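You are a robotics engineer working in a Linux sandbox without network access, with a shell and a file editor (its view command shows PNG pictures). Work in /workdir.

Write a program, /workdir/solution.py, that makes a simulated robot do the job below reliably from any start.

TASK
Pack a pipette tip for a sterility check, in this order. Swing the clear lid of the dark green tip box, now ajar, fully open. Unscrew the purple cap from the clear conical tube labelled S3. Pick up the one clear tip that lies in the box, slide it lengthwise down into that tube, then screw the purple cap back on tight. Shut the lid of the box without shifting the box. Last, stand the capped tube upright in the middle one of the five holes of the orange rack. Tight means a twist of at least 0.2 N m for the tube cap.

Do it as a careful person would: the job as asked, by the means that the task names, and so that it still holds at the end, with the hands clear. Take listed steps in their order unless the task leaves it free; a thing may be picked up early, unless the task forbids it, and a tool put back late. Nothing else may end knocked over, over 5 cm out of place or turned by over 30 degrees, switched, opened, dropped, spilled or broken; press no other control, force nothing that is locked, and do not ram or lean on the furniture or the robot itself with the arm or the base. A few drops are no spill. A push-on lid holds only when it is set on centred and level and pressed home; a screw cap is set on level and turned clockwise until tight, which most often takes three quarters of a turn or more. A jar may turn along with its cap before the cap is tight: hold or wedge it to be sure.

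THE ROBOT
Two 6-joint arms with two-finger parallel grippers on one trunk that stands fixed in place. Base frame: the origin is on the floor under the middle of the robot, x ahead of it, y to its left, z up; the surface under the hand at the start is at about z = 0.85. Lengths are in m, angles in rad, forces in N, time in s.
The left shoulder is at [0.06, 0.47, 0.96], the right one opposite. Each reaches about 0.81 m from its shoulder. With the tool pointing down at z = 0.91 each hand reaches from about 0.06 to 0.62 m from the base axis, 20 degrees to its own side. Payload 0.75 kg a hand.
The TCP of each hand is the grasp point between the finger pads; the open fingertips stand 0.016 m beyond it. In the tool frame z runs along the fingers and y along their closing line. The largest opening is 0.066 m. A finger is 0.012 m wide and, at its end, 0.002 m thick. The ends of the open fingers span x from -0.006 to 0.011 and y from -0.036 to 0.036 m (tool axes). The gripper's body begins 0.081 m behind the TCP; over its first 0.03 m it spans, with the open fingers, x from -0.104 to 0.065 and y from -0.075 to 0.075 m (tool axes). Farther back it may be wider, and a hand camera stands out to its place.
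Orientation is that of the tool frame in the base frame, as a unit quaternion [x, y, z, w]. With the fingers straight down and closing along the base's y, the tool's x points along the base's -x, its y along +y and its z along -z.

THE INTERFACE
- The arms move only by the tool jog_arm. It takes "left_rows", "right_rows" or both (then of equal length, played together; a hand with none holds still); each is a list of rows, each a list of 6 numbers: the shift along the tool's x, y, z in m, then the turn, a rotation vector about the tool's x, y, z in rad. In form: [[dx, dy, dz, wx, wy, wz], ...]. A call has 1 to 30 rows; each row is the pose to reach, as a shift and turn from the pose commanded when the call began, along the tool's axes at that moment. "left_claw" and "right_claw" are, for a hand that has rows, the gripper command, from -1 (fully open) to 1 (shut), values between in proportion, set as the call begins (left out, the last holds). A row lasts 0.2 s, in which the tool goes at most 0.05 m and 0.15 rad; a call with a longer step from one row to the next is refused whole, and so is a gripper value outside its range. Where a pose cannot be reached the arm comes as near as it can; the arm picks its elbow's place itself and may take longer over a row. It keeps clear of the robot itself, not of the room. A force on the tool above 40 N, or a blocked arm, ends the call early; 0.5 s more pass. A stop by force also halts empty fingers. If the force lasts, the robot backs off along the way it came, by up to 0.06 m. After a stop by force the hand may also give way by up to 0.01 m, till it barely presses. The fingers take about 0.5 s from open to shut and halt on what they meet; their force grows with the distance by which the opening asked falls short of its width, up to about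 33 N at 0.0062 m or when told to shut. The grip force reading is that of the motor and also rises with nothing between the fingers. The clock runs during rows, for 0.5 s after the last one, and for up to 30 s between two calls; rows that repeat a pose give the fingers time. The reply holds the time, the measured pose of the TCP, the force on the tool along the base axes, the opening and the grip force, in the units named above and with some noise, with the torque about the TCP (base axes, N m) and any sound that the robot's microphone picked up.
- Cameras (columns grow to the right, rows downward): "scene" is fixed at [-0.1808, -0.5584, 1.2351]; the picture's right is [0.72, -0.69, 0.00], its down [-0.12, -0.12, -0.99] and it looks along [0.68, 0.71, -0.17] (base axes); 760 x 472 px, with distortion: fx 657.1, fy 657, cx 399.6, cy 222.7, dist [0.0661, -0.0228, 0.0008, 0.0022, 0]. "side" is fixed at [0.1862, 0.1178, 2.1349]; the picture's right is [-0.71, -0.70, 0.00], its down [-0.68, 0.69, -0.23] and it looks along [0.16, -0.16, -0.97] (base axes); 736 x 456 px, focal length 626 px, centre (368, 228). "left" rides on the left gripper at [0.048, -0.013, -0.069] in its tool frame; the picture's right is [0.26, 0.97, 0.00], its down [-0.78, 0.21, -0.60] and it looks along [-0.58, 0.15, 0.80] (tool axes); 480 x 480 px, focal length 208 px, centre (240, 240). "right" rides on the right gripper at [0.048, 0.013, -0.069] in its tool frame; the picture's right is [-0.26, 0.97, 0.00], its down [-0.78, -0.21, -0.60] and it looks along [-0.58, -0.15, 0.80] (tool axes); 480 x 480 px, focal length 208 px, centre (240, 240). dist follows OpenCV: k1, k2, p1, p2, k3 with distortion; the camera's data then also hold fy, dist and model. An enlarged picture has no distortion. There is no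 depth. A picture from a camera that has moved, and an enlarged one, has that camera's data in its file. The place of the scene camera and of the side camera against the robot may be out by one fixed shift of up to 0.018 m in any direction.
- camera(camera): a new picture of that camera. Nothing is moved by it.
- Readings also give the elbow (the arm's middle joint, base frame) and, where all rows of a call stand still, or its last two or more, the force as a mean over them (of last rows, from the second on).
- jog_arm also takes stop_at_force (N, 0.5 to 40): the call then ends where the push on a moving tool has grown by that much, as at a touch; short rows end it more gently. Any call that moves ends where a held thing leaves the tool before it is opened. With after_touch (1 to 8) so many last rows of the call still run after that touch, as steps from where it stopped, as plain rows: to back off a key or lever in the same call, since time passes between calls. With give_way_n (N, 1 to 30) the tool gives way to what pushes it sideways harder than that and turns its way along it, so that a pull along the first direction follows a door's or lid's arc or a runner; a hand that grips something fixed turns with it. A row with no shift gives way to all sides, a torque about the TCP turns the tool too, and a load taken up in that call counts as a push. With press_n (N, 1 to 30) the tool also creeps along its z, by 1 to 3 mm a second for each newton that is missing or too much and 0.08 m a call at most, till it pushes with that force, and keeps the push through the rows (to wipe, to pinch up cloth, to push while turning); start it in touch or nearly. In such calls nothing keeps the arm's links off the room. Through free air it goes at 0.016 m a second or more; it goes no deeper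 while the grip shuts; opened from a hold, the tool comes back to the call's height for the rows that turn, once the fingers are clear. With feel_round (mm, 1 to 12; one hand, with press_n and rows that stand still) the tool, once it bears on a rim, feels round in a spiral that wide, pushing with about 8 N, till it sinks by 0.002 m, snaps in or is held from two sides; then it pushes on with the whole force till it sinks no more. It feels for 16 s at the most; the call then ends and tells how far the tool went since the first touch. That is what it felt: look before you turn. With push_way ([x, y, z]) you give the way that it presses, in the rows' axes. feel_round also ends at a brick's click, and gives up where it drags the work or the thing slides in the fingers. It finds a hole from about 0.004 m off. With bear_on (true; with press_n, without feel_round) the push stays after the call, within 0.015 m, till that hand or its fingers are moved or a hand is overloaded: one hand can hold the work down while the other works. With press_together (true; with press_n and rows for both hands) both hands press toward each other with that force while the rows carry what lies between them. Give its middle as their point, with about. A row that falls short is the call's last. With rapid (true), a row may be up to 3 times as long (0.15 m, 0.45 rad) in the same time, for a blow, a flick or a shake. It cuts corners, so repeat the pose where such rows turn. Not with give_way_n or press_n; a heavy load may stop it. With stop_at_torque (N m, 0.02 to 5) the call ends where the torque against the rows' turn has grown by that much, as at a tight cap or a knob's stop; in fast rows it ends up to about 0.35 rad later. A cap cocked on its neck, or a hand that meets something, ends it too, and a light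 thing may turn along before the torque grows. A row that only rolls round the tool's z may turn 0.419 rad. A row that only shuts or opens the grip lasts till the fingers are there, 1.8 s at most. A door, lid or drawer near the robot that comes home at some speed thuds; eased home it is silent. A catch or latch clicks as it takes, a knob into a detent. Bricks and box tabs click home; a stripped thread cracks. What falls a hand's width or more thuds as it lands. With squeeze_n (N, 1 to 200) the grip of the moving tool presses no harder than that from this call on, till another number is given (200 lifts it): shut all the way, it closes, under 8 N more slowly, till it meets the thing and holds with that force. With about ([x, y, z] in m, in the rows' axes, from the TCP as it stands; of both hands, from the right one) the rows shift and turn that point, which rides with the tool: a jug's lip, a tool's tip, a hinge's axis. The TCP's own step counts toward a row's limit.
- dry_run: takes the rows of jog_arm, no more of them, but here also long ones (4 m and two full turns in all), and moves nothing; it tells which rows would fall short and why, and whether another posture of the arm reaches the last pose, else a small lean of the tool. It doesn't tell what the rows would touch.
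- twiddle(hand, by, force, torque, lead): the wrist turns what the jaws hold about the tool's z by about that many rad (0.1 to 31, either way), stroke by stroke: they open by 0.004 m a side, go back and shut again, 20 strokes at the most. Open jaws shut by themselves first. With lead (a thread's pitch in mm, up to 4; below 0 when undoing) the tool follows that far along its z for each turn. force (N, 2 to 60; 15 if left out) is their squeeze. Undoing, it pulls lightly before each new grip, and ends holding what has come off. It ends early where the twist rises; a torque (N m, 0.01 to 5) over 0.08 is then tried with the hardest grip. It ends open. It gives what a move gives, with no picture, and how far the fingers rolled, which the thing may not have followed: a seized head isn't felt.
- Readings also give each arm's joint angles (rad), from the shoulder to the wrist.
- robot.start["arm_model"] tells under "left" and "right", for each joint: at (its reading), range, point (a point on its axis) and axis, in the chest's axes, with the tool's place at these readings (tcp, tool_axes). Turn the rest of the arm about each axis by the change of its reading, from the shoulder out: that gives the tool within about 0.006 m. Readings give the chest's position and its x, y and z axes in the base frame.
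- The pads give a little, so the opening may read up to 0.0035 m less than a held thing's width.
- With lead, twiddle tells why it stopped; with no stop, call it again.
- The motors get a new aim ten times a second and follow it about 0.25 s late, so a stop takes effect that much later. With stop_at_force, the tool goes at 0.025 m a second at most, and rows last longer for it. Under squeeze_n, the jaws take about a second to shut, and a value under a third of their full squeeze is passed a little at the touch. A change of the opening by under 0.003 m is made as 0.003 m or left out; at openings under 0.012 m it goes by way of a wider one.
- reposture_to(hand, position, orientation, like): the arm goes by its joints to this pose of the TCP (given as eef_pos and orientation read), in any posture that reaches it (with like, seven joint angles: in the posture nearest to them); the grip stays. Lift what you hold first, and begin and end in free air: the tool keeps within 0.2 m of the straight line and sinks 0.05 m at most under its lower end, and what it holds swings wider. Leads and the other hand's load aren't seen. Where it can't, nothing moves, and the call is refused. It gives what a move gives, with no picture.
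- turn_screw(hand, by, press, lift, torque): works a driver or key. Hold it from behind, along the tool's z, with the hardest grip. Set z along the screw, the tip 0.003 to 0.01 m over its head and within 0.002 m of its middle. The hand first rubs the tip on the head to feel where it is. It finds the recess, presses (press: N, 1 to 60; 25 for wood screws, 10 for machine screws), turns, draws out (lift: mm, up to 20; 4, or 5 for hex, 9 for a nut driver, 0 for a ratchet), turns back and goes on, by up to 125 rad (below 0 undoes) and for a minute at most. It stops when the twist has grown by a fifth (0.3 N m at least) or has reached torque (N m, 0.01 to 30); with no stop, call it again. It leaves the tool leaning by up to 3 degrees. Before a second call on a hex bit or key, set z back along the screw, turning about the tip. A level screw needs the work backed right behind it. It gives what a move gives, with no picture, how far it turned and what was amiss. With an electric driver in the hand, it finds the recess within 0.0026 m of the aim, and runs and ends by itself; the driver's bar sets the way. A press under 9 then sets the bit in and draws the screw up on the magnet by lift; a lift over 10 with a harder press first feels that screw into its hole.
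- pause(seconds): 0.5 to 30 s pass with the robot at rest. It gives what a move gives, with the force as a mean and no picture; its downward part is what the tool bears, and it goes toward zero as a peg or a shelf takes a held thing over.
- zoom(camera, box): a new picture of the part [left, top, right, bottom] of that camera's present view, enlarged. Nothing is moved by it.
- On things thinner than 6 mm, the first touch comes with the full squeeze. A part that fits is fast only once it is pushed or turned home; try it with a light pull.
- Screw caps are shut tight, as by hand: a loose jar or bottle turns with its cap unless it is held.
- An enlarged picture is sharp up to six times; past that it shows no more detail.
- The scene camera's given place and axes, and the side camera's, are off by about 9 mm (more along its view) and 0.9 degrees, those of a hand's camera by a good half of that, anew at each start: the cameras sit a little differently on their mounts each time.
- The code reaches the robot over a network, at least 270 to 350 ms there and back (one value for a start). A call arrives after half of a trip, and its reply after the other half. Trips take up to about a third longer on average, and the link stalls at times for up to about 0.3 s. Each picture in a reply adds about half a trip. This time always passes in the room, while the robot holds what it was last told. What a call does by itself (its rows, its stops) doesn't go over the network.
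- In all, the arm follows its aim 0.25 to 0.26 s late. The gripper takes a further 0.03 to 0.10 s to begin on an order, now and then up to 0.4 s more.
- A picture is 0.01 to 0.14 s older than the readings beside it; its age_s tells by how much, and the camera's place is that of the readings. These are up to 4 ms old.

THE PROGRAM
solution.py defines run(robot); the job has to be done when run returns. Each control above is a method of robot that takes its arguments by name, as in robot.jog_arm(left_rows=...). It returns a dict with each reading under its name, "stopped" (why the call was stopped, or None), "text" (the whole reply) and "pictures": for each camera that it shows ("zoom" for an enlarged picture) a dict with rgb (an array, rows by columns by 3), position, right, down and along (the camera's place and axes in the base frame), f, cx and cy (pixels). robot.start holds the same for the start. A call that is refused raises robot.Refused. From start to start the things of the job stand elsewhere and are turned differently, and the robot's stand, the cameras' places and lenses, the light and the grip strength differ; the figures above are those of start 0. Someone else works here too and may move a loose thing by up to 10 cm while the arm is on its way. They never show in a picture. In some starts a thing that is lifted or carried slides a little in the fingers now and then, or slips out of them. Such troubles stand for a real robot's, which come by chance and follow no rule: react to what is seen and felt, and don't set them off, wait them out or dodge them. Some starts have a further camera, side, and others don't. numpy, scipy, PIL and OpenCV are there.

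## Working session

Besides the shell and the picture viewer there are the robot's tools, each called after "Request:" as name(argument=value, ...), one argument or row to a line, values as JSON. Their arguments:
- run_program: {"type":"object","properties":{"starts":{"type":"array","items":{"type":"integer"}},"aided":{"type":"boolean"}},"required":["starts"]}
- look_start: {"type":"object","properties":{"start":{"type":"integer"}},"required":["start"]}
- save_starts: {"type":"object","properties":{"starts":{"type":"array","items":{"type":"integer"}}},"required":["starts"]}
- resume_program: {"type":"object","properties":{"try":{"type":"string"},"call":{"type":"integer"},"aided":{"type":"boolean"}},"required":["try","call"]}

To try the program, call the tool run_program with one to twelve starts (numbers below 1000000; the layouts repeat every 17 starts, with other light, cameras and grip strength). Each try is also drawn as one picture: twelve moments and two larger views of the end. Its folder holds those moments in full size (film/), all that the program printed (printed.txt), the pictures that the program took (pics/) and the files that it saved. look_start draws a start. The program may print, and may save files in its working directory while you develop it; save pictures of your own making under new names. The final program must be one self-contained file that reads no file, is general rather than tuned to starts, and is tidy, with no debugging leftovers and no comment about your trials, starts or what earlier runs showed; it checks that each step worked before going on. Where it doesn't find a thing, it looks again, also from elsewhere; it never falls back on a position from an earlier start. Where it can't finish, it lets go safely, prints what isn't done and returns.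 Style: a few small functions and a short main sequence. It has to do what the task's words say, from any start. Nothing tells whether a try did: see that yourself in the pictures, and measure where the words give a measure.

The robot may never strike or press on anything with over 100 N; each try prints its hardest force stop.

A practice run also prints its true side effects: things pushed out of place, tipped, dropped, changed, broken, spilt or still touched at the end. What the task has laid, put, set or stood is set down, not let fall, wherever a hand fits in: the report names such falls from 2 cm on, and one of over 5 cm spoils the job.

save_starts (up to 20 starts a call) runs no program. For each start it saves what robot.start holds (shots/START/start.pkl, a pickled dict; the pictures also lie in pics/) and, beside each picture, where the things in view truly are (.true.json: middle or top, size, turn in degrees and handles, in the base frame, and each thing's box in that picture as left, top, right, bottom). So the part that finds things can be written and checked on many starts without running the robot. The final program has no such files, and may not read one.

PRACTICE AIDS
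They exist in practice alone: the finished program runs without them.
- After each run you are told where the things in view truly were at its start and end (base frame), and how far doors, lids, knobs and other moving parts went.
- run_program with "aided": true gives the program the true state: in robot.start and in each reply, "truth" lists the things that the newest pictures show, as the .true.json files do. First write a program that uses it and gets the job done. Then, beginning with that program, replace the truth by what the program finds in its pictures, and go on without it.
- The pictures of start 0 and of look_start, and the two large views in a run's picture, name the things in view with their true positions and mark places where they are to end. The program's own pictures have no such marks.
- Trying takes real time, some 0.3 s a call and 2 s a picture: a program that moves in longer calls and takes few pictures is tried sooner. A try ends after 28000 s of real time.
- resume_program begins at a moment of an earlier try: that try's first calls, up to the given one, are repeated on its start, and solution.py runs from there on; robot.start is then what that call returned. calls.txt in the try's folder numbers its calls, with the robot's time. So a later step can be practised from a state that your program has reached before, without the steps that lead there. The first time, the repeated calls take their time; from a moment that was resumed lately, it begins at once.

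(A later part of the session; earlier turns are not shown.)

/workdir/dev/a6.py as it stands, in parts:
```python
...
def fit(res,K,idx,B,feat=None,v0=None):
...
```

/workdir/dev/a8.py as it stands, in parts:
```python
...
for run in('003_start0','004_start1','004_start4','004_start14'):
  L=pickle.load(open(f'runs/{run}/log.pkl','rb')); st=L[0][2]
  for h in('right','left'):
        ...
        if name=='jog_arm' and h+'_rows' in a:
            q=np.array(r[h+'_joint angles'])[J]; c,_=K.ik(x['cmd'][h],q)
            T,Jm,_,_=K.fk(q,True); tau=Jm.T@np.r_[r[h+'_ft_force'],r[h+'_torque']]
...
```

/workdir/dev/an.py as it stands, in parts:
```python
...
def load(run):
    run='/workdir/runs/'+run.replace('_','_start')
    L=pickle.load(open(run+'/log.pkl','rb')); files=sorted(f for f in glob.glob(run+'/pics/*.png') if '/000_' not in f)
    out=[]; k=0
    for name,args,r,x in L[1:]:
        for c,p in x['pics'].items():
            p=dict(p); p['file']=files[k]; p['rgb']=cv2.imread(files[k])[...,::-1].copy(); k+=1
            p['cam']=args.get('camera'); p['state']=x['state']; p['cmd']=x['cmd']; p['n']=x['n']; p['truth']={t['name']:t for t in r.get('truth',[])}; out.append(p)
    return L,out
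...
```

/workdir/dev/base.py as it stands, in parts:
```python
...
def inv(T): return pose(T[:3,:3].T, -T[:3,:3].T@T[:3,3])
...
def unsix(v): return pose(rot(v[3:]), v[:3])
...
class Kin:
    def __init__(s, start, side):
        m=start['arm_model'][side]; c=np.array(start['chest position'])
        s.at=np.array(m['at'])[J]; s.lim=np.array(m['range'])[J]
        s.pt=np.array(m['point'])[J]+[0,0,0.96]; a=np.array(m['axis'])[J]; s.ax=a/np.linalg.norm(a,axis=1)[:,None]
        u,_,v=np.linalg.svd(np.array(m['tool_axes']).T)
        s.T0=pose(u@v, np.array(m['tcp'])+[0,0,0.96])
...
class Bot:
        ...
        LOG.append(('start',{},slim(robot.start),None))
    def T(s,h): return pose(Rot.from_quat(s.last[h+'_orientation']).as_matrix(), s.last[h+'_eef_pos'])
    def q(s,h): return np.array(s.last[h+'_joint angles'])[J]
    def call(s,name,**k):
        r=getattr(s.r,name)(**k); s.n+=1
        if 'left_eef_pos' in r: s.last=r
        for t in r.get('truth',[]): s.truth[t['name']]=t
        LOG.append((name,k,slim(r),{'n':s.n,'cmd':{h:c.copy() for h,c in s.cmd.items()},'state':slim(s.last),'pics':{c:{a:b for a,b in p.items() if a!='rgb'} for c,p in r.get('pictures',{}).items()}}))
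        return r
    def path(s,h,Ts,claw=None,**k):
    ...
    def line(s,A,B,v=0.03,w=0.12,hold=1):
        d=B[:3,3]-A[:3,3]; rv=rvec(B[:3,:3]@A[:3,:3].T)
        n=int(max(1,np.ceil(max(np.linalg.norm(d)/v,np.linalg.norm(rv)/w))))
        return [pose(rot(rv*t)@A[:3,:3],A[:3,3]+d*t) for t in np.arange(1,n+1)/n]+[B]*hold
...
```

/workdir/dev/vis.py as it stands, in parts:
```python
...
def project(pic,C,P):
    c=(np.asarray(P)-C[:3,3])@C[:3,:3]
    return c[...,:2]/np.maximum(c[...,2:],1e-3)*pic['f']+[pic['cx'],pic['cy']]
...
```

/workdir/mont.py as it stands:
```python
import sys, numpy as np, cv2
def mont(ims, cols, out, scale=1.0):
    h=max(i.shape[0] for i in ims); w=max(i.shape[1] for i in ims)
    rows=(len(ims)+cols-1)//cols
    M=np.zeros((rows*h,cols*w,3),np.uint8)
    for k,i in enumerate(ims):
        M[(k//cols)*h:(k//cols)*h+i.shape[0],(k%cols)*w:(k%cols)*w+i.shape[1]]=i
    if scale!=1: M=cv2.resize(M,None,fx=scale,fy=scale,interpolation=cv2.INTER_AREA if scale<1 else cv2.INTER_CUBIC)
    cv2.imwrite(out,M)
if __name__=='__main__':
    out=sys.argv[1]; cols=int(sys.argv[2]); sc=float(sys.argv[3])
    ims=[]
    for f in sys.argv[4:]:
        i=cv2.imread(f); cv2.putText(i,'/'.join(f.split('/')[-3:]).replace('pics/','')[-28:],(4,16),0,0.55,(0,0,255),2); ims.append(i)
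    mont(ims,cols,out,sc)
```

```bash
cd /workdir && python3 mont.py v/a.png 6 0.55 $(for i in 0 1 2 3 4 5 6 7 8 9 10 11 12 13 14 15 16; do echo shots/$i/pics/000_right.png; done) && cat dev/a6.py dev/a7.py dev/e3.py
```

```text
exec(open('/workdir/dev/a5.py').read().split("def fit")[0])
CORN=np.array([[x,y,0] for x in(-0.033,0.033) for y in(-0.052,0.052)])
def dirs(C,P):
    c=(P-C[:3,3])@C[:3,:3]; return c/np.linalg.norm(c,axis=1)[:,None]
def grav(K,q):
    T,Jm,P,A=K.fk(q,True); g=np.array([0,0,-1.]); W=P[4]
    pts=[(1,(P[1]+P[2])/2,0.8),(2,(P[2]+P[3])/2,0.4),(3,(P[3]+P[4])/2,0.3),(5,T[:3,3]-0.11*T[:3,2]-0.015*T[:3,0],0.7)]
    return np.array([sum(m*9.8*A[j]@np.cross(c-P[j],g) for k,c,m in pts if k>=j) for j in range(6)])
def fit(res,K,idx,B,feat=None,v0=None):
    M=inv(res[0][1])@res[0][2]; nf=0 if feat is None else feat.shape[2]; n=12+len(idx)+nf; Z=np.zeros((6,6))
    pre=[inv(fk2(K,r[0],Z))@r[2]@inv(M) for r in res]
    def f(v):
        out=[]; E=np.zeros(36); E[idx]=v[12:12+len(idx)]; E=E.reshape(6,6)
        for k,((q,T,C,Ct,_,_),P) in enumerate(zip(res,pre)):
            Cm=fk2(K,q+v[:6]+(feat[k]@v[-nf:] if nf else 0),E)@P@unsix(v[6:12])@M
            X=inv(Cm)@pose(np.eye(3),B); Y=inv(Ct)@pose(np.eye(3),B)
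            out+=list(np.r_[(X[:3,3]-Y[:3,3])*1000, rvec(X[:3,:3]@Y[:3,:3].T)*150])
        return np.r_[out,v*3]
    o=optimize.least_squares(f,np.zeros(n) if v0 is None else np.r_[v0,np.zeros(n-len(v0))],method='lm'); e=o.fun[:-n].reshape(-1,6); v=o.x
    return np.sqrt((e**2).mean()),v,e
if __name__=='__main__':
  for run,h in(('_4','right'),('_4','left'),('_14','right'),('_14','left')):
    st,res=pickle.load(open(f'v/r005{run}.pkl','rb')); th={t['name']:t for t in st['truth']}; B=np.array(th['tip box']['centre'])+[0,0,0.045]
    K=Kin(st,h); rr=[r for r in res if r[5]==h and abs(r[0]-K.at).max()>0.05]+[r for r in pickle.load(open(f'v/r004{run}.pkl','rb'))[1] if r[5]==h]
    e,v,E=fit(rr,K,[],B); print(run,h,len(rr),'plain %.2f'%e)
    e,v,E=fit(rr,K,[0,1,2],B); print('  base shift %.2f'%e,np.degrees(v[:6]).round(2),(v[6:9]*1000).round(1),np.degrees(v[9:12]).round(2),(v[12:]*1000).round(1), abs(E).max(0).round(1))
    o=[(fit(rr,K,[0,1,2,i],B,v0=v),i) for i in range(4,36) if i%6!=3]; o.sort(key=lambda x:x[0][0])
    print('  ',[(i//6,i%6,round(float(r[0]),2),round(float(r[1][15]),4)) for r,i in o[:4]])
    Q=np.array([r[0] for r in rr]); G=np.array([grav(K,q) for q in Q])
    for nm,X in(('sgnG',np.tanh(G/0.03)),('G',G),('q',Q)):
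        out=[]
        for j in range(6):
            F=np.zeros((len(rr),6,1)); F[:,j,0]=X[:,j]; e,w,_=fit(rr,K,[0,1,2],B,F,v); out.append('%.2f(%5.2f)'%(e,np.degrees(w[-1])))
        print('  ',nm.ljust(5),*out)
exec(open('/workdir/dev/a6.py').read().split("if __name__")[0])
for run,h in(('_14','right'),('_4','right')):
    st,res=pickle.load(open(f'v/r005{run}.pkl','rb')); th={t['name']:t for t in st['truth']}; B=np.array(th['tip box']['centre'])+[0,0,0.045]
    K=Kin(st,h); rr=[r for r in res if r[5]==h and abs(r[0]-K.at).max()>0.05]+[r for r in pickle.load(open(f'v/r004{run}.pkl','rb'))[1] if r[5]==h]
    e,v,E=fit(rr,K,[0,1,2],B); M=inv(rr[0][1])@rr[0][2]
    rows=[]
    for r,x in zip(rr,E):
        Tt=r[3]@inv(M)@inv(unsix(v[6:12])); P=inv(K.fk(r[0]))@r[2]@inv(M)
        dW=(Tt[:3,3]-0.2*Tt[:3,2])-(r[1][:3,3]-0.2*r[1][:3,2])
        rows.append((r[0][4],str(r[0].round(2))+' res '+str(x.round(1))+' wrist '+str((dW*1000).round(1))+' fk '+str((P[:3,3]*1000).round(1))))
    for _,s in sorted(rows): print(s)
def run(robot):
    b=Bot(robot); rng=np.random.default_rng(3)
    box=np.array(b.truth['tip box']['centre'])+[0,0,0.045]
    try:
      for h in('right','left'):
        o='left' if h=='right' else 'right'; K=b.kin[h]; home=b.q(h)
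        b.move(o,tool([0.25,0.47 if o=='left' else -0.55,1.16]),v=0.045)
        n=0
        while n<22:
            q=np.array([rng.uniform(-0.1,1.6),rng.uniform(-0.9,0.7),rng.uniform(0.4,2.4),rng.uniform(-1.5,1.5),rng.uniform(-1.2,0.2) if n>=11 else rng.uniform(0.3,2.1),rng.uniform(-2.9,2.9)])
            T=K.fk(q); c=(inv(T@b.cam(h))@np.r_[box,1])[:3]; ray=box-(T@b.cam(h))[:3,3]; d=np.linalg.norm(ray)
            if c[2]<=0 or not(-0.75<c[0]/c[2]<0.75 and -0.9<c[1]/c[2]<-0.4): continue
            if not(1.1<T[2,3]<1.3 and 0.12<T[0,3]<0.47 and -0.42<T[1,3]<0.2 and d<0.45 and ray[2]/d<-0.55): continue
            if (T[:3,3]-0.2*T[:3,2])[2]<1.08: continue
            try: r=repost(b,h,q)
            except robot.Refused as e: print('refused',e); continue
            n+=1
            b.call('pause',seconds=0.5)
            b.zoom_at(h,box,0.06)
        repost(b,h,home)
        for c in(0.3,1,-1):
            b.move(h,b.cmd[h],claw=c,hold=3); b.call('camera',camera=h)
    finally: b.save()
```

View /workdir/v/a.png

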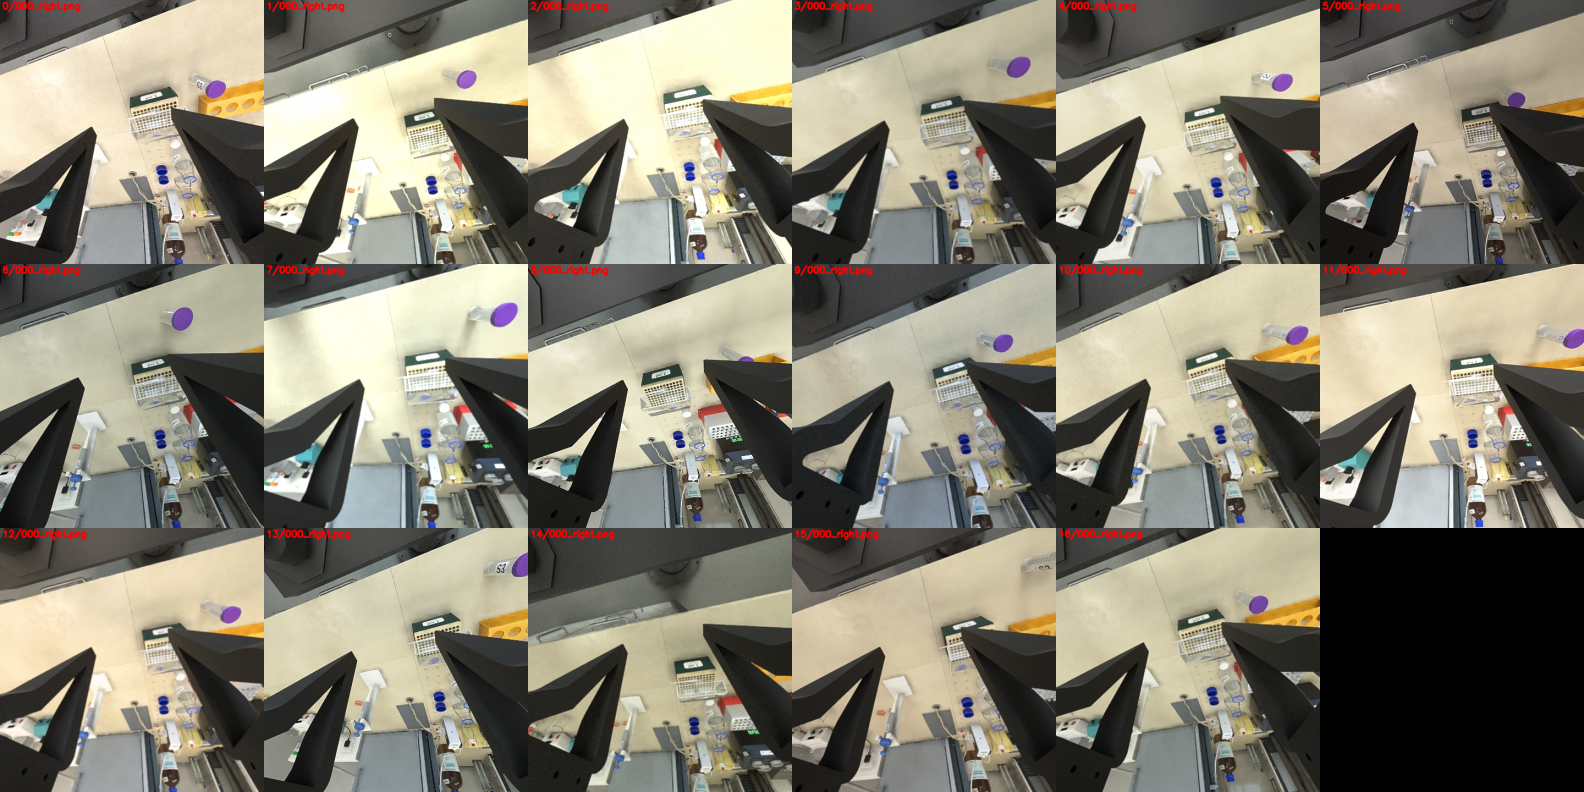

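```bash
cd /workdir && python3 - <<'E'
import pickle,glob,json,numpy as np
for s in range(17):
    d=pickle.load(open(f'shots/{s}/start.pkl','rb')); th={}
    for f in glob.glob(f'shots/{s}/pics/*.true.json'):
        for t in json.load(open(f))['things']: th[t['name']]=t
    b=np.array(th['tip box']['centre'][:2]); t=np.array(th['sample tube']['centre'][:2]); p=d['pictures']['right']
    print(s,b,t,(t-b).round(3),'R %.3f L %.3f'%(np.hypot(*(t-[.06,-.47])),np.hypot(*(t-[.06,.47]))),p['rgb'].shape,round(p['f'],1),'dist' in p, 'side' in d['pictures'])
print({k:v for k,v in p.items() if k!='rgb'}); print(d['arm_model']['left'])
E
cat > dev/a11.py <<'E'
exec(open('/workdir/dev/a6.py').read().split("if __name__")[0])
ims=[]
for run in('_4','_14'):
  L,pics=load('005'+run)
  for h in('right','left'):
    st,res=pickle.load(open(f'v/r005{run}.pkl','rb')); th={t['name']:t for t in st['truth']}; B=np.array(th['tip box']['centre'])+[0,0,0.045]
    K=Kin(st,h); rr=[r for r in res if r[5]==h and abs(r[0]-K.at).max()>0.05]+[r for r in pickle.load(open(f'v/r004{run}.pkl','rb'))[1] if r[5]==h]
    e,v,E=fit(rr,K,[0,1,2],B); M=inv(rr[0][1])@rr[0][2]
    print(run,h,np.degrees(v[:6]).round(1),(v[6:9]*1000).round(1),np.degrees(v[9:12]).round(2))
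    C=unsix(v[6:12])@M
    for p in [p for p in pics if p['cam']==h and p['f']<215][-3:]:
        o=p['state'][h+'_opening']; im=cv2.resize(p['rgb'][130:290,140:380,::-1],None,fx=2.2,fy=2.2,interpolation=cv2.INTER_CUBIC)
        for sg in(-1,1):
            P=np.array([[x,sg*(o/2+t),0.016] for x,t in((-0.006,0),(0.006,0),(0.006,0.002),(-0.006,0.002))])
            uv=(project(p,C,P)-[140,130])*2.2-0.5
            cv2.polylines(im,[(uv*16).astype(np.int32)],True,(0,0,255),1,cv2.LINE_AA,4)
        ims.append(im)
mont(ims,3,'v/a.png')
E
python3 dev/a11.py
```

```text
0 [ 0.42 -0.15] [ 0.369 -0.018] [-0.051  0.132] R 0.548 L 0.578 (480, 480, 3) 208.4 False True
1 [ 0.47 -0.15] [ 0.325 -0.061] [-0.145  0.089] R 0.487 L 0.593 (480, 480, 3) 208.4 False True
2 [ 0.42 -0.15] [ 0.46  -0.037] [0.04  0.113] R 0.589 L 0.646 (480, 480, 3) 208.4 False True
3 [ 0.42 -0.2 ] [ 0.306 -0.045] [-0.114  0.155] R 0.491 L 0.571 (480, 480, 3) 208.4 False True
4 [ 0.42 -0.2 ] [ 0.322 -0.029] [-0.098  0.171] R 0.513 L 0.564 (480, 480, 3) 208.4 False True
5 [ 0.47 -0.15] [ 0.378 -0.077] [-0.092  0.073] R 0.506 L 0.633 (480, 480, 3) 208.4 False True
6 [ 0.42 -0.15] [ 0.274 -0.096] [-0.146  0.054] R 0.431 L 0.605 (480, 480, 3) 208.4 False True
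7 [ 0.42 -0.15] [ 0.296 -0.028] [-0.124  0.122] R 0.501 L 0.551 (480, 480, 3) 208.4 False True
8 [ 0.42 -0.15] [0.37  0.057] [-0.05   0.207] R 0.611 L 0.516 (480, 480, 3) 208.4 False True
9 [ 0.42 -0.15] [ 0.327 -0.05 ] [-0.093  0.1  ] R 0.498 L 0.585 (480, 480, 3) 208.4 False True
10 [ 0.42 -0.15] [0.36  0.036] [-0.06   0.186] R 0.588 L 0.528 (480, 480, 3) 208.4 False True
11 [ 0.42 -0.15] [0.331 0.051] [-0.089  0.201] R 0.587 L 0.499 (480, 480, 3) 208.4 False True
12 [ 0.42 -0.15] [ 0.335 -0.016] [-0.085  0.134] R 0.531 L 0.558 (480, 480, 3) 208.4 False True
13 [ 0.42 -0.15] [0.291 0.011] [-0.129  0.161] R 0.534 L 0.514 (480, 480, 3) 208.4 False True
14 [ 0.52 -0.05] [0.397 0.027] [-0.123  0.077] R 0.600 L 0.557 (480, 480, 3) 208.4 False True
15 [ 0.42 -0.2 ] [ 0.279 -0.025] [-0.141  0.175] R 0.496 L 0.541 (480, 480, 3) 208.4 False True
16 [ 0.42 -0.15] [ 0.356 -0.022] [-0.064  0.128] R 0.537 L 0.574 (480, 480, 3) 208.4 False True
{'position': array([ 0.2544, -0.1714,  1.219 ]), 'right': array([ 0.2561,  0.9665, -0.01  ]), 'down': array([ 0.7783, -0.2001,  0.5952]), 'along': array([ 0.5732, -0.1602, -0.8036]), 'f': 208.4, 'cx': 240.0, 'cy': 240.0, 'age_s': 0.044}
{'at': [-0.00035, -0.33563, 0.0, 1.58598, 0.00087, 1.90119, -0.00384], 'range': [[-3.05433, 3.05433], [-1.81514, 1.22173], [0.0, 0.0], [0.03491, 3.10669], [-3.05433, 3.05433], [-1.8326, 2.19911], [-3.05433, 3.05433]], 'point': [[0.06, 0.47, -0.0481], [0.06, 0.47, 0.0], [0.06, 0.47, 0.0], [0.0174, 0.47, 0.3029], [0.2072, 0.4701, 0.3659], [0.3021, 0.4701, 0.3974], [0.3011, 0.47, 0.2927]], 'axis': [[0.0, 0.0, -1.0], [-0.0004, 1.0, 0.0], [0.0, 0.0, 0.0], [-0.0004, 1.0, 0.0], [-0.9491, -0.0003, -0.3151], [-0.0001, 1.0, -0.0008], [0.0098, 0.0008, 1.0]], 'slides': [False, False, False, False, False, False, False], 'tcp':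 [0.3002, 0.4699, 0.1977], 'tool_axes': [[-1.0, 0.003, 0.009], [0.003, 1.0, -0.0008], [-0.009, -0.0008, -1.0]]}
_4 right [-1.  -0.3 -0.1  4.7  1.6 -2.3] [-4.5  4.3  0.9] [0.27 0.34 2.85]
_4 left [ 1.6  0.2 -0.6 -5.1 -1.5 -2.5] [-0.3 -5.6 -0.9] [ 0.46 -0.62  0.09]
_14 right [-1.7 -0.3  0.1  4.8  2.9  7.9] [-2.7 -3.2 -0.7] [ -0.19   0.25 -10.45]
_14 left [-0.4 -0.3 -0.1  1.7  0.7  1.5] [-3.4 -3.4  9.6] [0.18 0.42 4.59]
```

View /workdir/v/a.png

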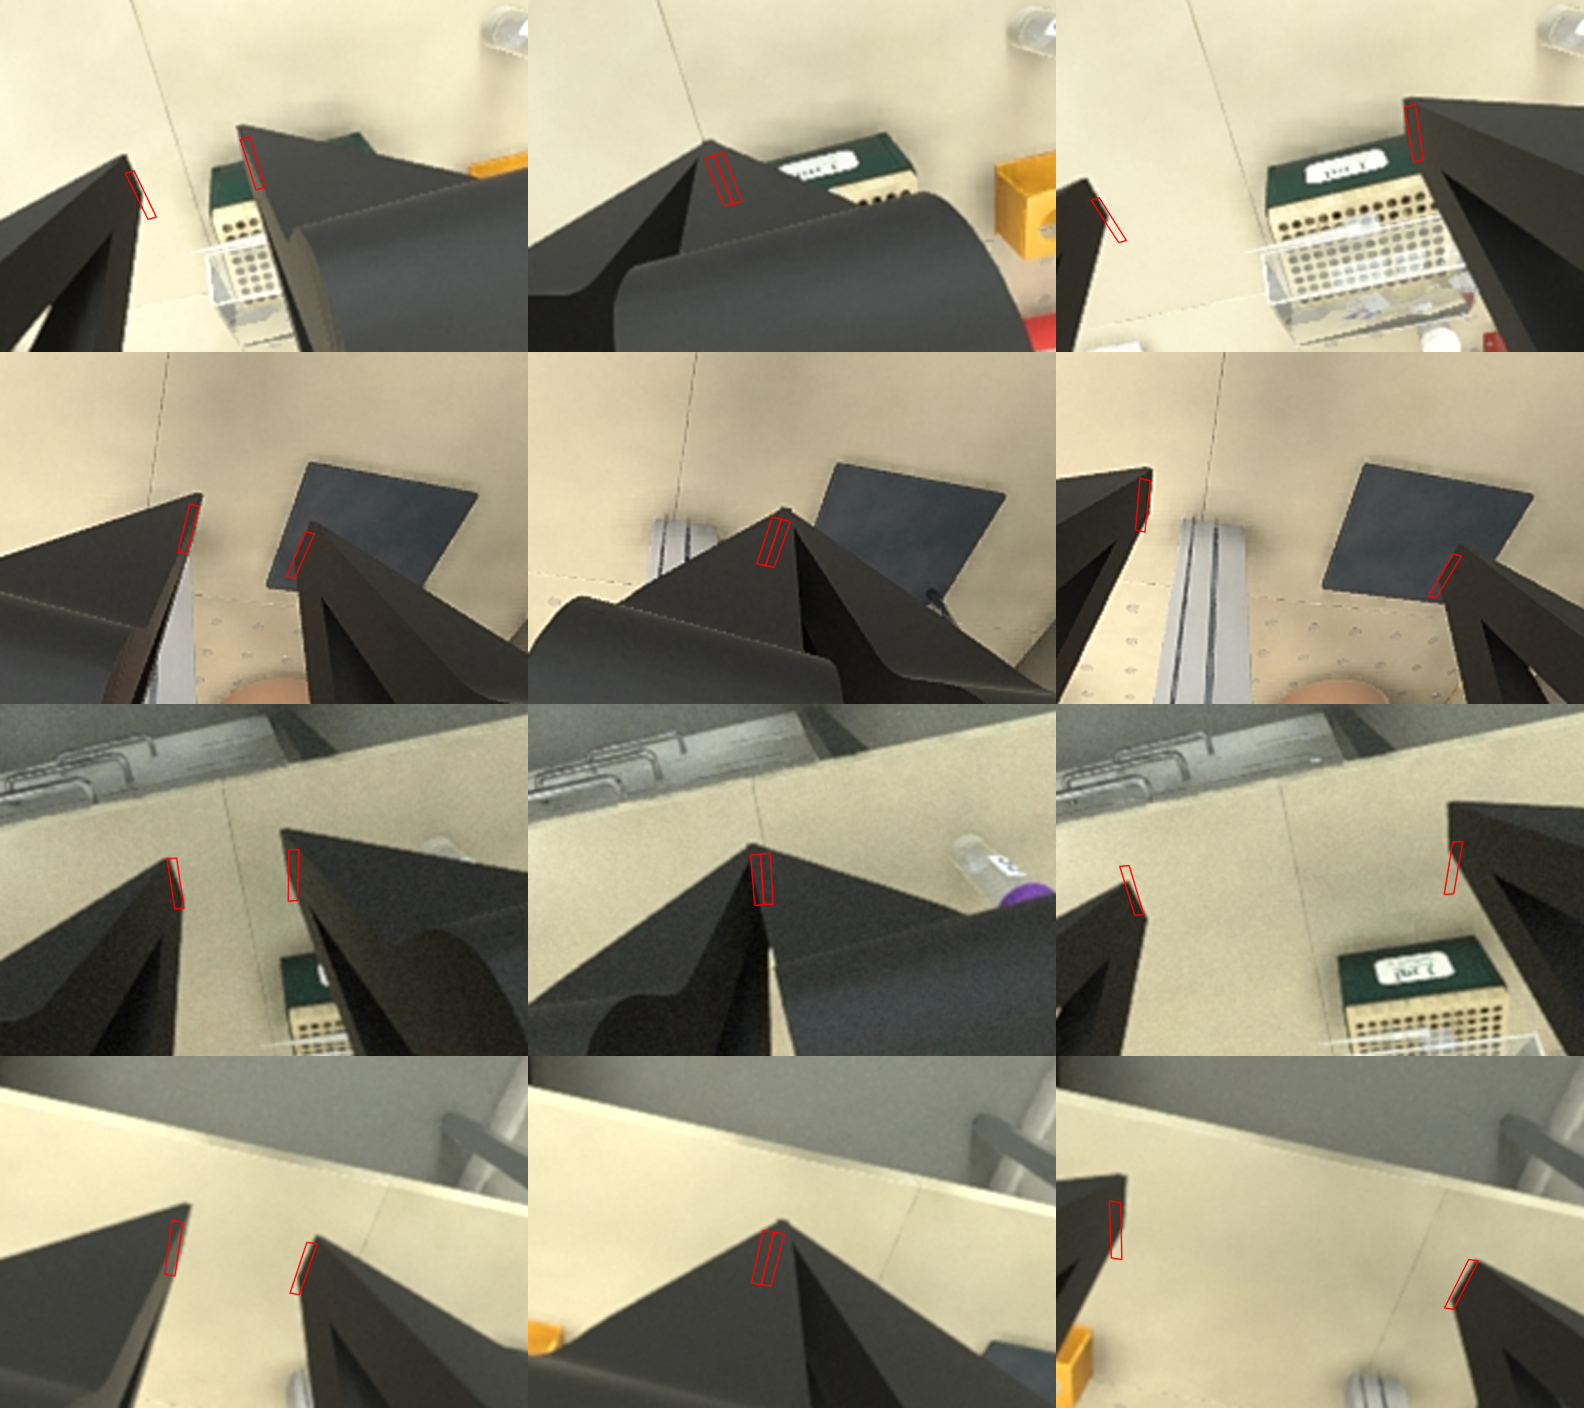

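```bash
mkdir -p /workdir/src && cd /workdir/src && cat > 1_head.py <<'E'
"""Pack a pipette tip into the sample tube and stand the capped tube in the rack.

The arms read their own pose some degrees off, so each is first calibrated against the grid of holes
in the tip box. After that, every thing is measured by the camera of the hand that is to touch it.
"""
from math import radians

import cv2
import numpy as np
from scipy import ndimage, optimize
from scipy.spatial import cKDTree
from scipy.spatial.transform import Rotation

# Sizes of the things, in m. The box's frame lies in the middle of its tray, with x toward the hinge.
TRAY_HEIGHT = 0.090
HOLE_PITCH, HOLE_RADIUS = 0.0095, 0.0037
HOLES = np.array([[(i - 3.5) * HOLE_PITCH, (j - 5.5) * HOLE_PITCH, 0] for i in range(8) for j in range(12)])
HINGE = np.array([0.050, 0, -0.013])
LID_DEPTH, LID_HALF_WIDTH, LID_HEIGHT, LID_OPEN = 0.098, 0.0645, 0.032, radians(115)
CAP_RADIUS, CAP_HEIGHT, CAP_LEVEL = 0.0175, 0.012, 0.110
TUBE_RADIUS, TUBE_HEIGHT = 0.0145, 0.113
RACK_HEIGHT, RACK_FLOOR, RACK_PITCH, RACK_HOLE_RADIUS = 0.055, 0.004, 0.040, 0.016
TIP_LENGTH = 0.088
FINGER_END = 0.016
UP = np.array([0, 0, 1.0])


class Trouble(Exception):
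    """A step can't be finished."""


# ---------------------------------------------------------------- geometry

def pose(position=(0, 0, 0), turn=(0, 0, 0)):
    matrix = np.eye(4)
    matrix[:3, :3] = cv2.Rodrigues(np.array(turn, float))[0]
    matrix[:3, 3] = position
    return matrix


def inverse(frame):
    return np.linalg.inv(frame)


def turn_of(frame):
    return Rotation.from_matrix(frame[:3, :3]).as_rotvec()


def apply(frame, points):
    return np.asarray(points) @ frame[:3, :3].T + frame[:3, 3]


def moved(frame, shift):
    return pose(shift) @ frame


def bearing(vector):
    return np.arctan2(vector[1], vector[0])


def hand_pose(position, heading, pitch=0.0, roll=0.0):
    """A tool pose whose fingers lean by pitch from straight down toward the heading."""
    return pose(position, UP * heading) @ pose(turn=(0, np.pi - pitch, 0)) @ pose(turn=UP * roll)


def between(start, end, step=0.015, angle=0.08):
    """Poses along the straight way from start to end."""
    shift, turn = end[:3, 3] - start[:3, 3], turn_of(inverse(start) @ end)
    count = int(max(np.linalg.norm(shift) / step, np.linalg.norm(turn) / angle)) + 1
    return [moved(start, shift * part) @ pose(turn=turn * part) for part in np.arange(1, count + 1) / count]


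def circle(count):
    angles = np.arange(count) * 2 * np.pi / count
    return np.c_[np.cos(angles), np.sin(angles), np.zeros(count)]


E
cat > 2_arm.py <<'E'
# ---------------------------------------------------------------- the arms

class Arm:
    """One arm. It takes and gives true poses, and makes up for its misreadings and its friction."""

    JOINTS = [0, 1, 3, 4, 5, 6]
    SAG = np.radians([-0.05, -0.68, 0.05, 0.07, -0.25, -0.05])
    PLAY = np.radians([0.12, 0.85, 0.35, 0.2, 0.25, 0.2])
    ERROR_SIZES = np.r_[np.radians([2, 0.6, 0.6, 4, 3, 3]), [0.006] * 6, np.radians([0.4] * 3)]

    def __init__(self, robot, side):
        self.robot, self.side = robot, side
        model = robot.start["arm_model"][side]
        chest = np.array(robot.start["chest position"])
        self.zero, self.limits, self.points, axes = (
            np.array(model[key])[self.JOINTS] for key in ("at", "range", "point", "axis"))
        self.points += chest
        self.axes = axes / np.linalg.norm(axes, axis=1)[:, None]
        self.shoulder = self.points[1]
        self.zero_pose = pose(chest + model["tcp"], Rotation.from_matrix(np.transpose(model["tool_axes"])).as_rotvec())
        self.errors = np.zeros(15)  # of the six joints, the base's place, the camera's place and its turn
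        self.sag = self.SAG.copy()  # by how much the joints' aims lead them when friction bears nothing
        self.read(robot.start)
        self.aim = self.joints.copy()
        self.mount = inverse(self.chain(self.joints)[0]) @ camera_pose(robot.start["pictures"][side])

    def chain(self, joints):
        """The tool's pose and Jacobian at these joint angles."""
        frame, points, axes = np.eye(4), [], []
        for point, axis, angle in zip(self.points, self.axes, joints - self.zero):
            points.append(apply(frame, point))
            axes.append(frame[:3, :3] @ axis)
            link = pose(turn=axis * angle)
            link[:3, 3] = point - link[:3, :3] @ point
            frame = frame @ link
        frame = frame @ self.zero_pose
        return frame, np.c_[np.cross(axes, frame[:3, 3] - points), axes].T

    def true_pose(self, joints, errors):
        return moved(self.chain(joints + errors[:6])[0], errors[6:9])

    def true_camera(self, joints, given, errors):
        in_tool = inverse(self.chain(joints)[0]) @ given
        return self.true_pose(joints, errors) @ in_tool @ pose(errors[9:12], errors[12:])

    @property
    def pose(self):
        return self.true_pose(self.joints, self.errors)

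    def solve(self, goal, joints):
        """The joint readings near these that bring the tool to the goal, or None."""
        for _ in range(25):
            frame, jacobian = self.chain(joints + self.errors[:6])
            miss = np.r_[goal[:3, 3] - self.errors[6:9] - frame[:3, 3], turn_of(goal @ frame.T * np.eye(4).any(0)
                                                                                if False else goal[:3, :3] @ frame[:3, :3].T)]
            if np.linalg.norm(miss) < 1e-4:
                return joints
            step = jacobian.T @ np.linalg.solve(jacobian @ jacobian.T + 1e-5 * np.eye(6), miss)
            joints = np.clip(joints + step / max(1, abs(step).max() / 0.5), *self.limits.T)
        return None

    def reaches(self, goal, spare=0.015):
        wrist = apply(goal, (0, 0, -0.2))
        return 0.2 < np.linalg.norm(wrist - self.shoulder) < 0.606 - spare

    def posture(self, goal):
        """The joint readings for the goal with the forearm least twisted, or None."""
        waist = self.axes[0, 2] * bearing(apply(goal, (0, 0, -0.2)) - self.shoulder)
        found = [self.solve(goal, np.array([waist, 0, 1.3, 0, bend, 0])) for bend in (1.2, -0.8)]
        return min((joints for joints in found if joints is not None), key=lambda joints: abs(joints[3]), default=None)

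    def read(self, reply):
        joints = np.array(reply[self.side + "_joint angles"])[self.JOINTS]
        frame, jacobian = self.chain(joints)
        self.joints = joints + np.linalg.pinv(jacobian[:3]) @ (reply[self.side + "_eef_pos"] - frame[:3, 3])
        self.opening = reply[self.side + "_opening"]
        return reply

    def jog(self, aims, opening=None, **options):
        """Plays these joint aims as the rows of one call."""
        start = inverse(self.chain(self.aim)[0])
        steps = [start @ self.chain(aim)[0] for aim in aims]
        options[self.side + "_rows"] = [[*step[:3, 3], *turn_of(step)] for step in steps]
        if opening is not None:
            options[self.side + "_claw"] = float(np.clip(1 - opening / 0.033, -1, 1))
        reply = self.read(self.robot.jog_arm(**options))
        self.aim = self.joints + self.sag if reply["stopped"] else aims[-1]
        return reply

    def follow(self, poses, **options):
        """Leads the tool through these poses, each joint aimed ahead by its friction."""
        joints, lean, aims = self.joints, np.zeros(6), []
        for goal in poses:
            before, joints = joints, self.solve(goal, joints)
            if joints is None:
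                raise Trouble(f"the {self.side} arm can't reach that far")
            lean = np.clip(lean + (joints - before) / radians(0.1), -1, 1)
            aims.append(joints + self.sag + lean * self.PLAY)
        aims += [aims[-1]] * 2 + [joints + self.sag]
        for first in range(0, len(aims), 30):
            reply = self.jog(aims[first:first + 30], **options)
            if reply["stopped"]:
                raise Trouble(f"the {self.side} arm was stopped: {reply['stopped']}")
        self.sag = np.clip(self.sag + joints - self.joints, self.SAG - 0.04, self.SAG + 0.04)

    def go(self, goal, within=0.003, step=0.015):
        """Moves the tool straight to the goal and makes good what it falls short."""
        for _ in range(5):
            self.follow(between(self.pose, goal, step))
            miss = inverse(goal) @ self.pose
            if max(np.linalg.norm(miss[:3, 3]), 0.1 * np.linalg.norm(turn_of(miss))) < within:
                break

    def swing(self, goal):
        """Goes to the goal by the joints, through free air."""
        joints = self.posture(goal)
        if joints is None:
            raise Trouble(f"the {self.side} arm can't reach that far")
        self.sag = self.SAG.copy()
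        self.aim = joints + self.sag + np.clip((joints - self.joints) / 0.01, -1, 1) * self.PLAY
        frame = self.chain(self.aim)[0]
        self.read(self.robot.reposture_to(
            hand=self.side, position=frame[:3, 3].tolist(), like=np.insert(self.aim, 2, 0).tolist(),
            orientation=Rotation.from_matrix(frame[:3, :3]).as_quat().tolist()))
        self.jog([self.aim, joints + self.sag])

    def grip(self, opening, force=200):
        self.jog([self.aim] * 6, opening, squeeze_n=force)

    def look(self, target=None, radius=None):
        """A picture by the hand's camera: all of its view, or enlarged round the target."""
        box = [0, 0, 480, 480]
        if target is not None:
            seen = apply(inverse(self.pose @ self.mount @ pose(self.errors[9:12], self.errors[12:])), target)
            half = int(np.clip(208 * radius * np.linalg.norm(seen) / seen[2] ** 2, 40, 240))
            middle = np.clip(240 + 208 * seen[:2] / seen[2], half, 480 - half).astype(int)
            box = np.r_[middle - half, middle + half].tolist()
        data = self.robot.zoom(camera=self.side, box=box)["pictures"]["zoom"]
        return Picture(data, self.true_camera(self.joints, camera_pose(data), self.errors))


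E
python3 - <<'E'
import re
s=open('/workdir/src/2_arm.py').read()
a=s.index("            miss = np.r_[goal[:3, 3] - self.errors[6:9]"); b=s.index("            if np.linalg.norm(miss) < 1e-4")
s=s[:a]+"            miss = np.r_[goal[:3, 3] - self.errors[6:9] - frame[:3, 3], turn_of(goal[:3, :3] @ frame[:3, :3].T)]\n"+s[b:]
open('/workdir/src/2_arm.py','w').write(s)
E
cat > 3_see.py <<'E'
# ---------------------------------------------------------------- pictures

def camera_pose(data):
    return pose(data["position"], Rotation.from_matrix(np.c_[data["right"], data["down"], data["along"]]).as_rotvec())


class Picture:
    """A picture without distortion, and the true pose of its camera."""

    def __init__(self, data, camera):
        self.data, self.camera, self.rgb = data, camera, np.asarray(data["rgb"])
        self.focal, self.centre = data["f"], np.array([data["cx"], data["cy"]])
        self.grey = self.rgb[..., :2].astype(np.float32).mean(2)

    def within(self, frame):
        """The same picture, taking and giving points in this frame."""
        return Picture(self.data, inverse(frame) @ self.camera)

    def project(self, points):
        seen = (points - self.camera[:3, 3]) @ self.camera[:3, :3]
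        return seen[..., :2] / np.maximum(seen[..., 2:], 1e-3) * self.focal + self.centre

    def shows(self, points):
        pixels = self.project(points)
        return ((pixels > 2) & (pixels < np.array(self.grey.shape[::-1]) - 2)).all(-1)

    def on_level(self, pixels, height):
        flat = (pixels - self.centre) / self.focal
        rays = flat @ self.camera[:3, :2].T + self.camera[:3, 2]
        return self.camera[:3, 3] + rays * (height - self.camera[2, 3]) / rays[..., 2:]

    def sample(self, image, points):
        pixels = (self.project(points) - 0.5).astype(np.float32)
        return cv2.remap(image, pixels[..., 0], pixels[..., 1], cv2.INTER_LINEAR, borderMode=cv2.BORDER_REPLICATE)

    def edges(self, image, points, normals, reach):
        """The pixels near these points where the image rises most along the normals, and by how much."""
        offsets = np.linspace(-reach, reach, 25)
        rise = ndimage.gaussian_filter1d(
            self.sample(image, points[:, None] + normals[:, None] * offsets[:, None]), 1.2, order=1, mode="nearest")
        peak = np.clip(rise.argmax(1), 1, 23)
        low, top, high = (rise[np.arange(len(points)), peak + side] for side in (-1, 0, 1))
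        offset = offsets[peak] + np.clip((low - high) / (2 * (low - 2 * top + high) - 1e-9), -1, 1) * reach / 12
        found = points + normals * offset[:, None]
        return self.project(found), top * ((top >= low) & (top >= high) & self.shows(found))

    def patches(self, colour):
        """The outlines of the patches of this colour, largest first."""
        low, high = colour
        hsv = cv2.cvtColor(cv2.GaussianBlur(self.rgb, (0, 0), 1).astype(np.float32) / 255, cv2.COLOR_RGB2HSV)
        mask = cv2.morphologyEx(cv2.inRange(hsv, low, high), cv2.MORPH_OPEN, np.ones((3, 3)))
        outlines = cv2.findContours(mask, cv2.RETR_EXTERNAL, cv2.CHAIN_APPROX_NONE)[0]
        return [line[:, 0] + 0.5 for line in sorted(outlines, key=cv2.contourArea, reverse=True) if len(line) > 25]


GREEN = (95, 0.15, 0.06), (190, 1, 0.55)
PURPLE = (247, 0.22, 0.15), (315, 1, 1)
ORANGE = (22, 0.5, 0.25), (58, 1, 1)


def plane(centre, half, step):
    """A level square of points round the centre."""
    along = np.arange(-half, half, step)
    return np.stack(np.broadcast_arrays(centre[0] + along[:, None], centre[1] + along, centre[2]), -1)


def dark_spots(picture, guess):
    """Where the level of the guess shows round dark spots of the size of the tray's holes."""
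    points = plane(guess, 0.13, 0.0005)
    image = np.log(picture.sample(picture.grey, points) + 20)
    xx, yy, xy = (ndimage.gaussian_filter(image, 4.4, order=order) * 4.4 ** 2 for order in ((2, 0), (0, 2), (1, 1)))
    spot = ((xx + yy) / 2 - np.hypot((xx - yy) / 2, xy)) * ndimage.binary_erosion(picture.shows(points), iterations=7)
    return points[(spot == ndimage.maximum_filter(spot, 11)) & (spot > 0.012)]


def grow_lattice(spots, seed, step):
    """The cells of a square lattice, grown from the seed, that have a spot, and their spots."""
    cells = np.mgrid[-12:13, -12:13].reshape(2, -1).T.astype(float)
    warp = np.array([[step[0], -step[1], seed[0]], [step[1], step[0], seed[1]], [0, 0, 1]])
    for reach in (1, 2, 3, 5, 8, 12, 12):
        near = cells[abs(cells).max(1) <= reach]
        distance, index = spots.query(cv2.perspectiveTransform(near[None], warp)[0])
        hit = distance < (0.0025 if reach == 1 else 0.0015)
        warp = cv2.findHomography(near[hit], spots.data[index[hit]])[0] if hit.sum() >= 7 else None
        if warp is None:
            return cells[:0], index[:0]
    return near[hit], index[hit]


def match_holes(picture, guess):
    """Holes of the tray, in the box's frame, and their pixels; or None."""
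    points = dark_spots(picture, guess)
    if len(points) < 45:
        return None
    spots = cKDTree(points[:, :2])
    distance, neighbours = spots.query(spots.data, 9)
    steps = spots.data[neighbours[:, 1:]] - spots.data[:, None]
    disorder = abs(distance[:, 1:5] - HOLE_PITCH).max(1) + np.linalg.norm(steps.sum(1), axis=1)
    cells, index = max((grow_lattice(spots, spots.data[k], max(steps[k, :4], key=lambda step: step[0]))
                        for k in np.argsort(disorder)[:5]), key=lambda found: len(found[0]))
    middles = np.mgrid[-3.5:4, -5.5:6].reshape(2, -1).T
    inside = (abs(cells - middles[:, None]) < (4, 6)).all(2)
    second, best = np.argsort(inside.sum(1))[-2:]
    if inside[best].sum() < max(45, inside[second].sum() + 3):
        return None
    holes = np.pad((cells[inside[best]] - middles[best]) * HOLE_PITCH, ((0, 0), (0, 1)))
    return holes, picture.project(points[index[inside[best]]])


def fit_tray(picture, guess):
    """The box's frame from the rims of its holes, or None."""
    match = match_holes(picture, guess)
    if match is None:
        return None
    holes, pixels = match
    box = pose(guess)
    shift = optimize.least_squares(
        lambda v: (picture.project(apply(box @ pose(v[:3], v[3:]), holes)) - pixels).ravel(), np.zeros(6), loss="soft_l1").x
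    box = box @ pose(shift[:3], shift[3:])
    centres, normals = np.repeat(HOLES, 12, 0), np.tile(circle(12), (len(HOLES), 1))
    for reach in (0.0014, 0.0009):
        pixels, strength = picture.within(box).edges(picture.grey, centres + normals * HOLE_RADIUS, normals, reach)
        clear = strength > 0.3 * np.percentile(strength, 75)

        def misfit(v):
            rims = picture.within(box @ pose(v[:3], v[3:6])).on_level(pixels[clear], 0)
            return (np.linalg.norm(rims - centres[clear], axis=1) - HOLE_RADIUS - v[6]) * 1000

        fit = optimize.least_squares(misfit, np.zeros(7), loss="cauchy", f_scale=0.12, x_scale=[1, 1, 1, 10, 10, 10, 1])
        box = box @ pose(fit.x[:3], fit.x[3:6])
    return box if clear.sum() > 450 and np.median(abs(fit.fun)) < 0.18 else None


E
cd /workdir && cat > dev/lib.py <<'E'
import glob,json,sys,pickle,time,os
for _f in sorted(glob.glob('/workdir/src/[0-9]*.py')): exec(compile(open(_f).read(),_f,'exec'))
np.set_printoptions(precision=4, suppress=True, linewidth=170)
sys.path.append('/workdir'); from mont import mont
class Fake:
    def __init__(s,start): s.start=start
def shot(n):
    d=pickle.load(open(f'/workdir/shots/{n}/start.pkl','rb')); th={}
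    for f in glob.glob(f'/workdir/shots/{n}/pics/*.true.json'):
        for t in json.load(open(f))['things']: th[t['name']]=t
    return d,th
def draw(im,pic,P,col=(0,0,255),closed=False,s=1):
    cv2.polylines(im,[((pic.project(np.asarray(P))*s-0.5)*16).astype(np.int32)],closed,col,1,cv2.LINE_AA,4)
E
cat > dev/t1.py <<'E'
exec(open('/workdir/dev/lib.py').read())
def load(run):
    run='/workdir/runs/'+run.replace('_','_start')
    L=pickle.load(open(run+'/log.pkl','rb')); files=sorted(f for f in glob.glob(run+'/pics/*.png') if '/000_' not in f)
    out=[]; k=0
    for name,args,r,x in L[1:]:
        for c,p in x['pics'].items():
            p=dict(p); p['rgb']=cv2.imread(files[k])[...,::-1].copy(); k+=1; p['cam']=args.get('camera'); p['state']=x['state']; out.append(p)
    return L,out
for run in('004_4','004_14','004_1'):
    L,pics=load(run); B=np.array({t['name']:t for t in L[0][2]['truth']}['tip box']['centre'])+[0,0,0.045]
    for p in pics:
        if p['cam'] not in('left','right'): continue
        t=time.time(); X=fit_tray(Picture(p,camera_pose(p)),B)
        print(run,p['cam'],round(p['f']),None if X is None else ((X[:3,3]-B)*1000).round(1),None if X is None else np.degrees(turn_of(X)).round(1),'%.2f'%(time.time()-t))
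for n in range(17):
    d,th=shot(n); p=d['pictures']['right']; P=Picture(p,camera_pose(p)); B=np.array(th['tip box']['centre'])
    print(n,[(len(o),((P.on_level(o.mean(0),0.9)-B)[:2]*1000).round()) for o in P.patches(GREEN)[:4]])
E
python3 dev/t1.py
```

```text
004_4 right 526 [ 8.4 -9.5 -3.5] [-3.  -4.2  0. ] 0.53
004_4 right 565 [ 11.6 -10.5  -7.2] [-3.  -3.3 -1. ] 0.50
004_4 right 498 [18.1 -3.3  0.3] [-2.  -3.4 -1. ] 0.50
004_4 right 730 [11.9 14.2 23. ] [-0.1 -5.1  2. ] 0.62
004_4 right 521 [  8.3 -13.3  -7.6] [-3.8 -3.1  1.2] 0.52
004_4 right 585 [10.4 11.5 18.7] [-0.7 -5.   2.5] 0.55
004_4 right 700 None None 0.04
004_4 right 495 [ -1.  -11.4 -29.2] [-4.8 -0.9  1. ] 0.53
004_4 left 685 [ -5.3  15.7 -20. ] [-0.4  6.1  3.3] 0.53
004_4 left 700 [-15.1  11.1  -8.5] [-0.9  6.7  1.7] 0.51
004_4 left 720 [-6.6  4.   0.2] [-1.4  5.9  2.2] 0.55
004_4 left 637 [-2.8  6.8  1.8] [-1.2  6.1  2.1] 0.50
004_4 left 621 [  9.6  18.8 -14.6] [-0.8  7.   4.5] 0.55
004_4 left 715 [ 1.  11.8 -8.2] [-0.9  6.9  3.1] 0.54
004_4 left 435 [  8.1  20.6 -16.5] [-1.2  7.2  4.5] 0.48
004_4 left 479 [  6.1  15.7 -11. ] [-1.1  7.3  3.8] 0.47
004_14 right 529 [13.8 10.1  5.9] [-0.6 -4.8 -2.7] 0.48
004_14 right 486 [7.5 5.1 2.3] [-0.5 -4.1 -3.3] 0.46
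004_14 right 521 [ 8.4  5.2 -2. ] [-1.5 -4.1 -1.9] 0.49
004_14 right 618 None None 0.05
004_14 right 603 [ 1.7  0.7 -6.8] [-2.7 -2.7 -0.8] 0.56
004_14 right 621 [ 6.7 19.1 19.7] [ 0.8 -4.6  0.2] 0.52
004_14 right 645 [ -3.9 -11.  -29.2] [-4.3 -0.2 -1.6] 0.50
004_14 right 575 [  6.2   3.2 -28.6] [-4.2  0.  -3.4] 0.52
004_14 left 637 [ 2.3  7.5 10.3] [-0.9 -1.   2.8] 0.46
004_14 left 690 [ 5.1  7.  12. ] [-0.8 -1.2  2.7] 0.52
004_14 left 700 [-1.8  5.2 12.9] [-1.4 -1.7  2.4] 0.50
004_14 left 544 [-2.4  4.9 11. ] [-1.4 -1.4  2.3] 0.50
004_14 left 568 [ 2.9 11.  -1.9] [0.7 0.8 2.6] 0.48
004_14 left 662 [3.8 9.5 4.4] [-0.2 -0.2  2.6] 0.50
004_14 left 556 [3.  6.3 6.3] [-0.5 -0.6  2.9] 0.53
004_14 left 575 [-2.2  3.1 10.1] [-1.3 -0.9  1.5] 0.53
004_1 right 725 [ 7.3 -7.3  0.3] [-2.4 -2.   0. ] 0.44
004_1 right 518 [ 7.7 -7.1  0.4] [-2.9 -2.5  0.3] 0.52
004_1 right 671 [  3.3 -13.1 -10.1] [-3.9 -1.9  1.1] 0.49
004_1 right 547 [-2.5 -7.4 -9.6] [-3.9 -1.7  1.9] 0.46
004_1 right 468 [ -0.4 -11.5 -12.4] [-4.3 -1.8  1.4] 0.47
004_1 right 704 [ 8.6  2.1 13. ] [-2.3 -3.2  1.7] 0.48
004_1 right 476 None None 0.05
004_1 right 495 [ -0.9  -8.4 -21.7] [-4.1 -1.4  1. ] 0.55
004_1 left 680 [-2.3 16.9 -6.8] [-0.1  2.9  3. ] 0.56
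004_1 left 704 [-5.8 12.6 -3. ] [0.3 3.1 2.6] 0.55
004_1 left 725 [-3.1 10.3 -0.2] [-0.1  3.2  2.6] 0.49
004_1 left 641 [-2.8 11.2 -0.3] [0.3 3.3 2.4] 0.50
004_1 left 568 [-4.9 15.9 -7.2] [-0.5  2.6  3.2] 0.50
004_1 left 441 [-3.8 14.1 -7.7] [-1.6  2.1  3.2] 0.68
004_1 left 680 [ 0.2 15.  -5. ] [-0.6  2.5  3.3] 0.59
004_1 left 518 [-7.  15.  -5.4] [0.6 3.4 2.2] 0.57
0 [(181, array([-37.,   1.])), (81, array([ 401., -671.]))]
1 [(141, array([-27., -18.]))]
2 [(202, array([-51.,   3.])), (83, array([ 379., -647.])), (43, array([ 754., -176.])), (43, array([1198., -244.]))]
3 [(183, array([-35.,  10.])), (139, array([ 433., -729.]))]
4 [(172, array([-20., -11.])), (102, array([2414., -403.])), (43, array([1308., -236.]))]
5 [(113, array([-40., -17.])), (87, array([ 374., -713.])), (33, array([1353.,  -11.]))]
6 [(183, array([-51., -37.]))]
7 [(203, array([-49.,  18.])), (89, array([ 340., -630.])), (91, array([471., 269.])), (39, array([ 418., -770.]))]
8 [(189, array([-53., -10.])), (150, array([ 427., -729.]))]
9 [(183, array([-32.,  -7.])), (39, array([ 588., -889.]))]
10 [(194, array([-55., -14.])), (67, array([ 927., -142.])), (38, array([1335., -181.])), (35, array([ 472., -815.]))]
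11 [(200, array([-43., -13.])), (94, array([ 361., -704.])), (30, array([ 448., -888.]))]
12 [(126, array([ 394., -776.])), (105, array([-39., -41.]))]
13 [(193, array([-38.,  34.])), (48, array([ 518., -606.]))]
14 [(202, array([-11.,   7.])), (59, array([ 572., -989.])), (86, array([2687., -459.])), (42, array([1303., -248.]))]
15 [(83, array([-32.,  37.])), (78, array([-29., -48.]))]
16 [(194, array([-60., -19.])), (115, array([ 421., -774.])), (44, array([1277., -233.])), (44, array([ 923., -188.]))]
```

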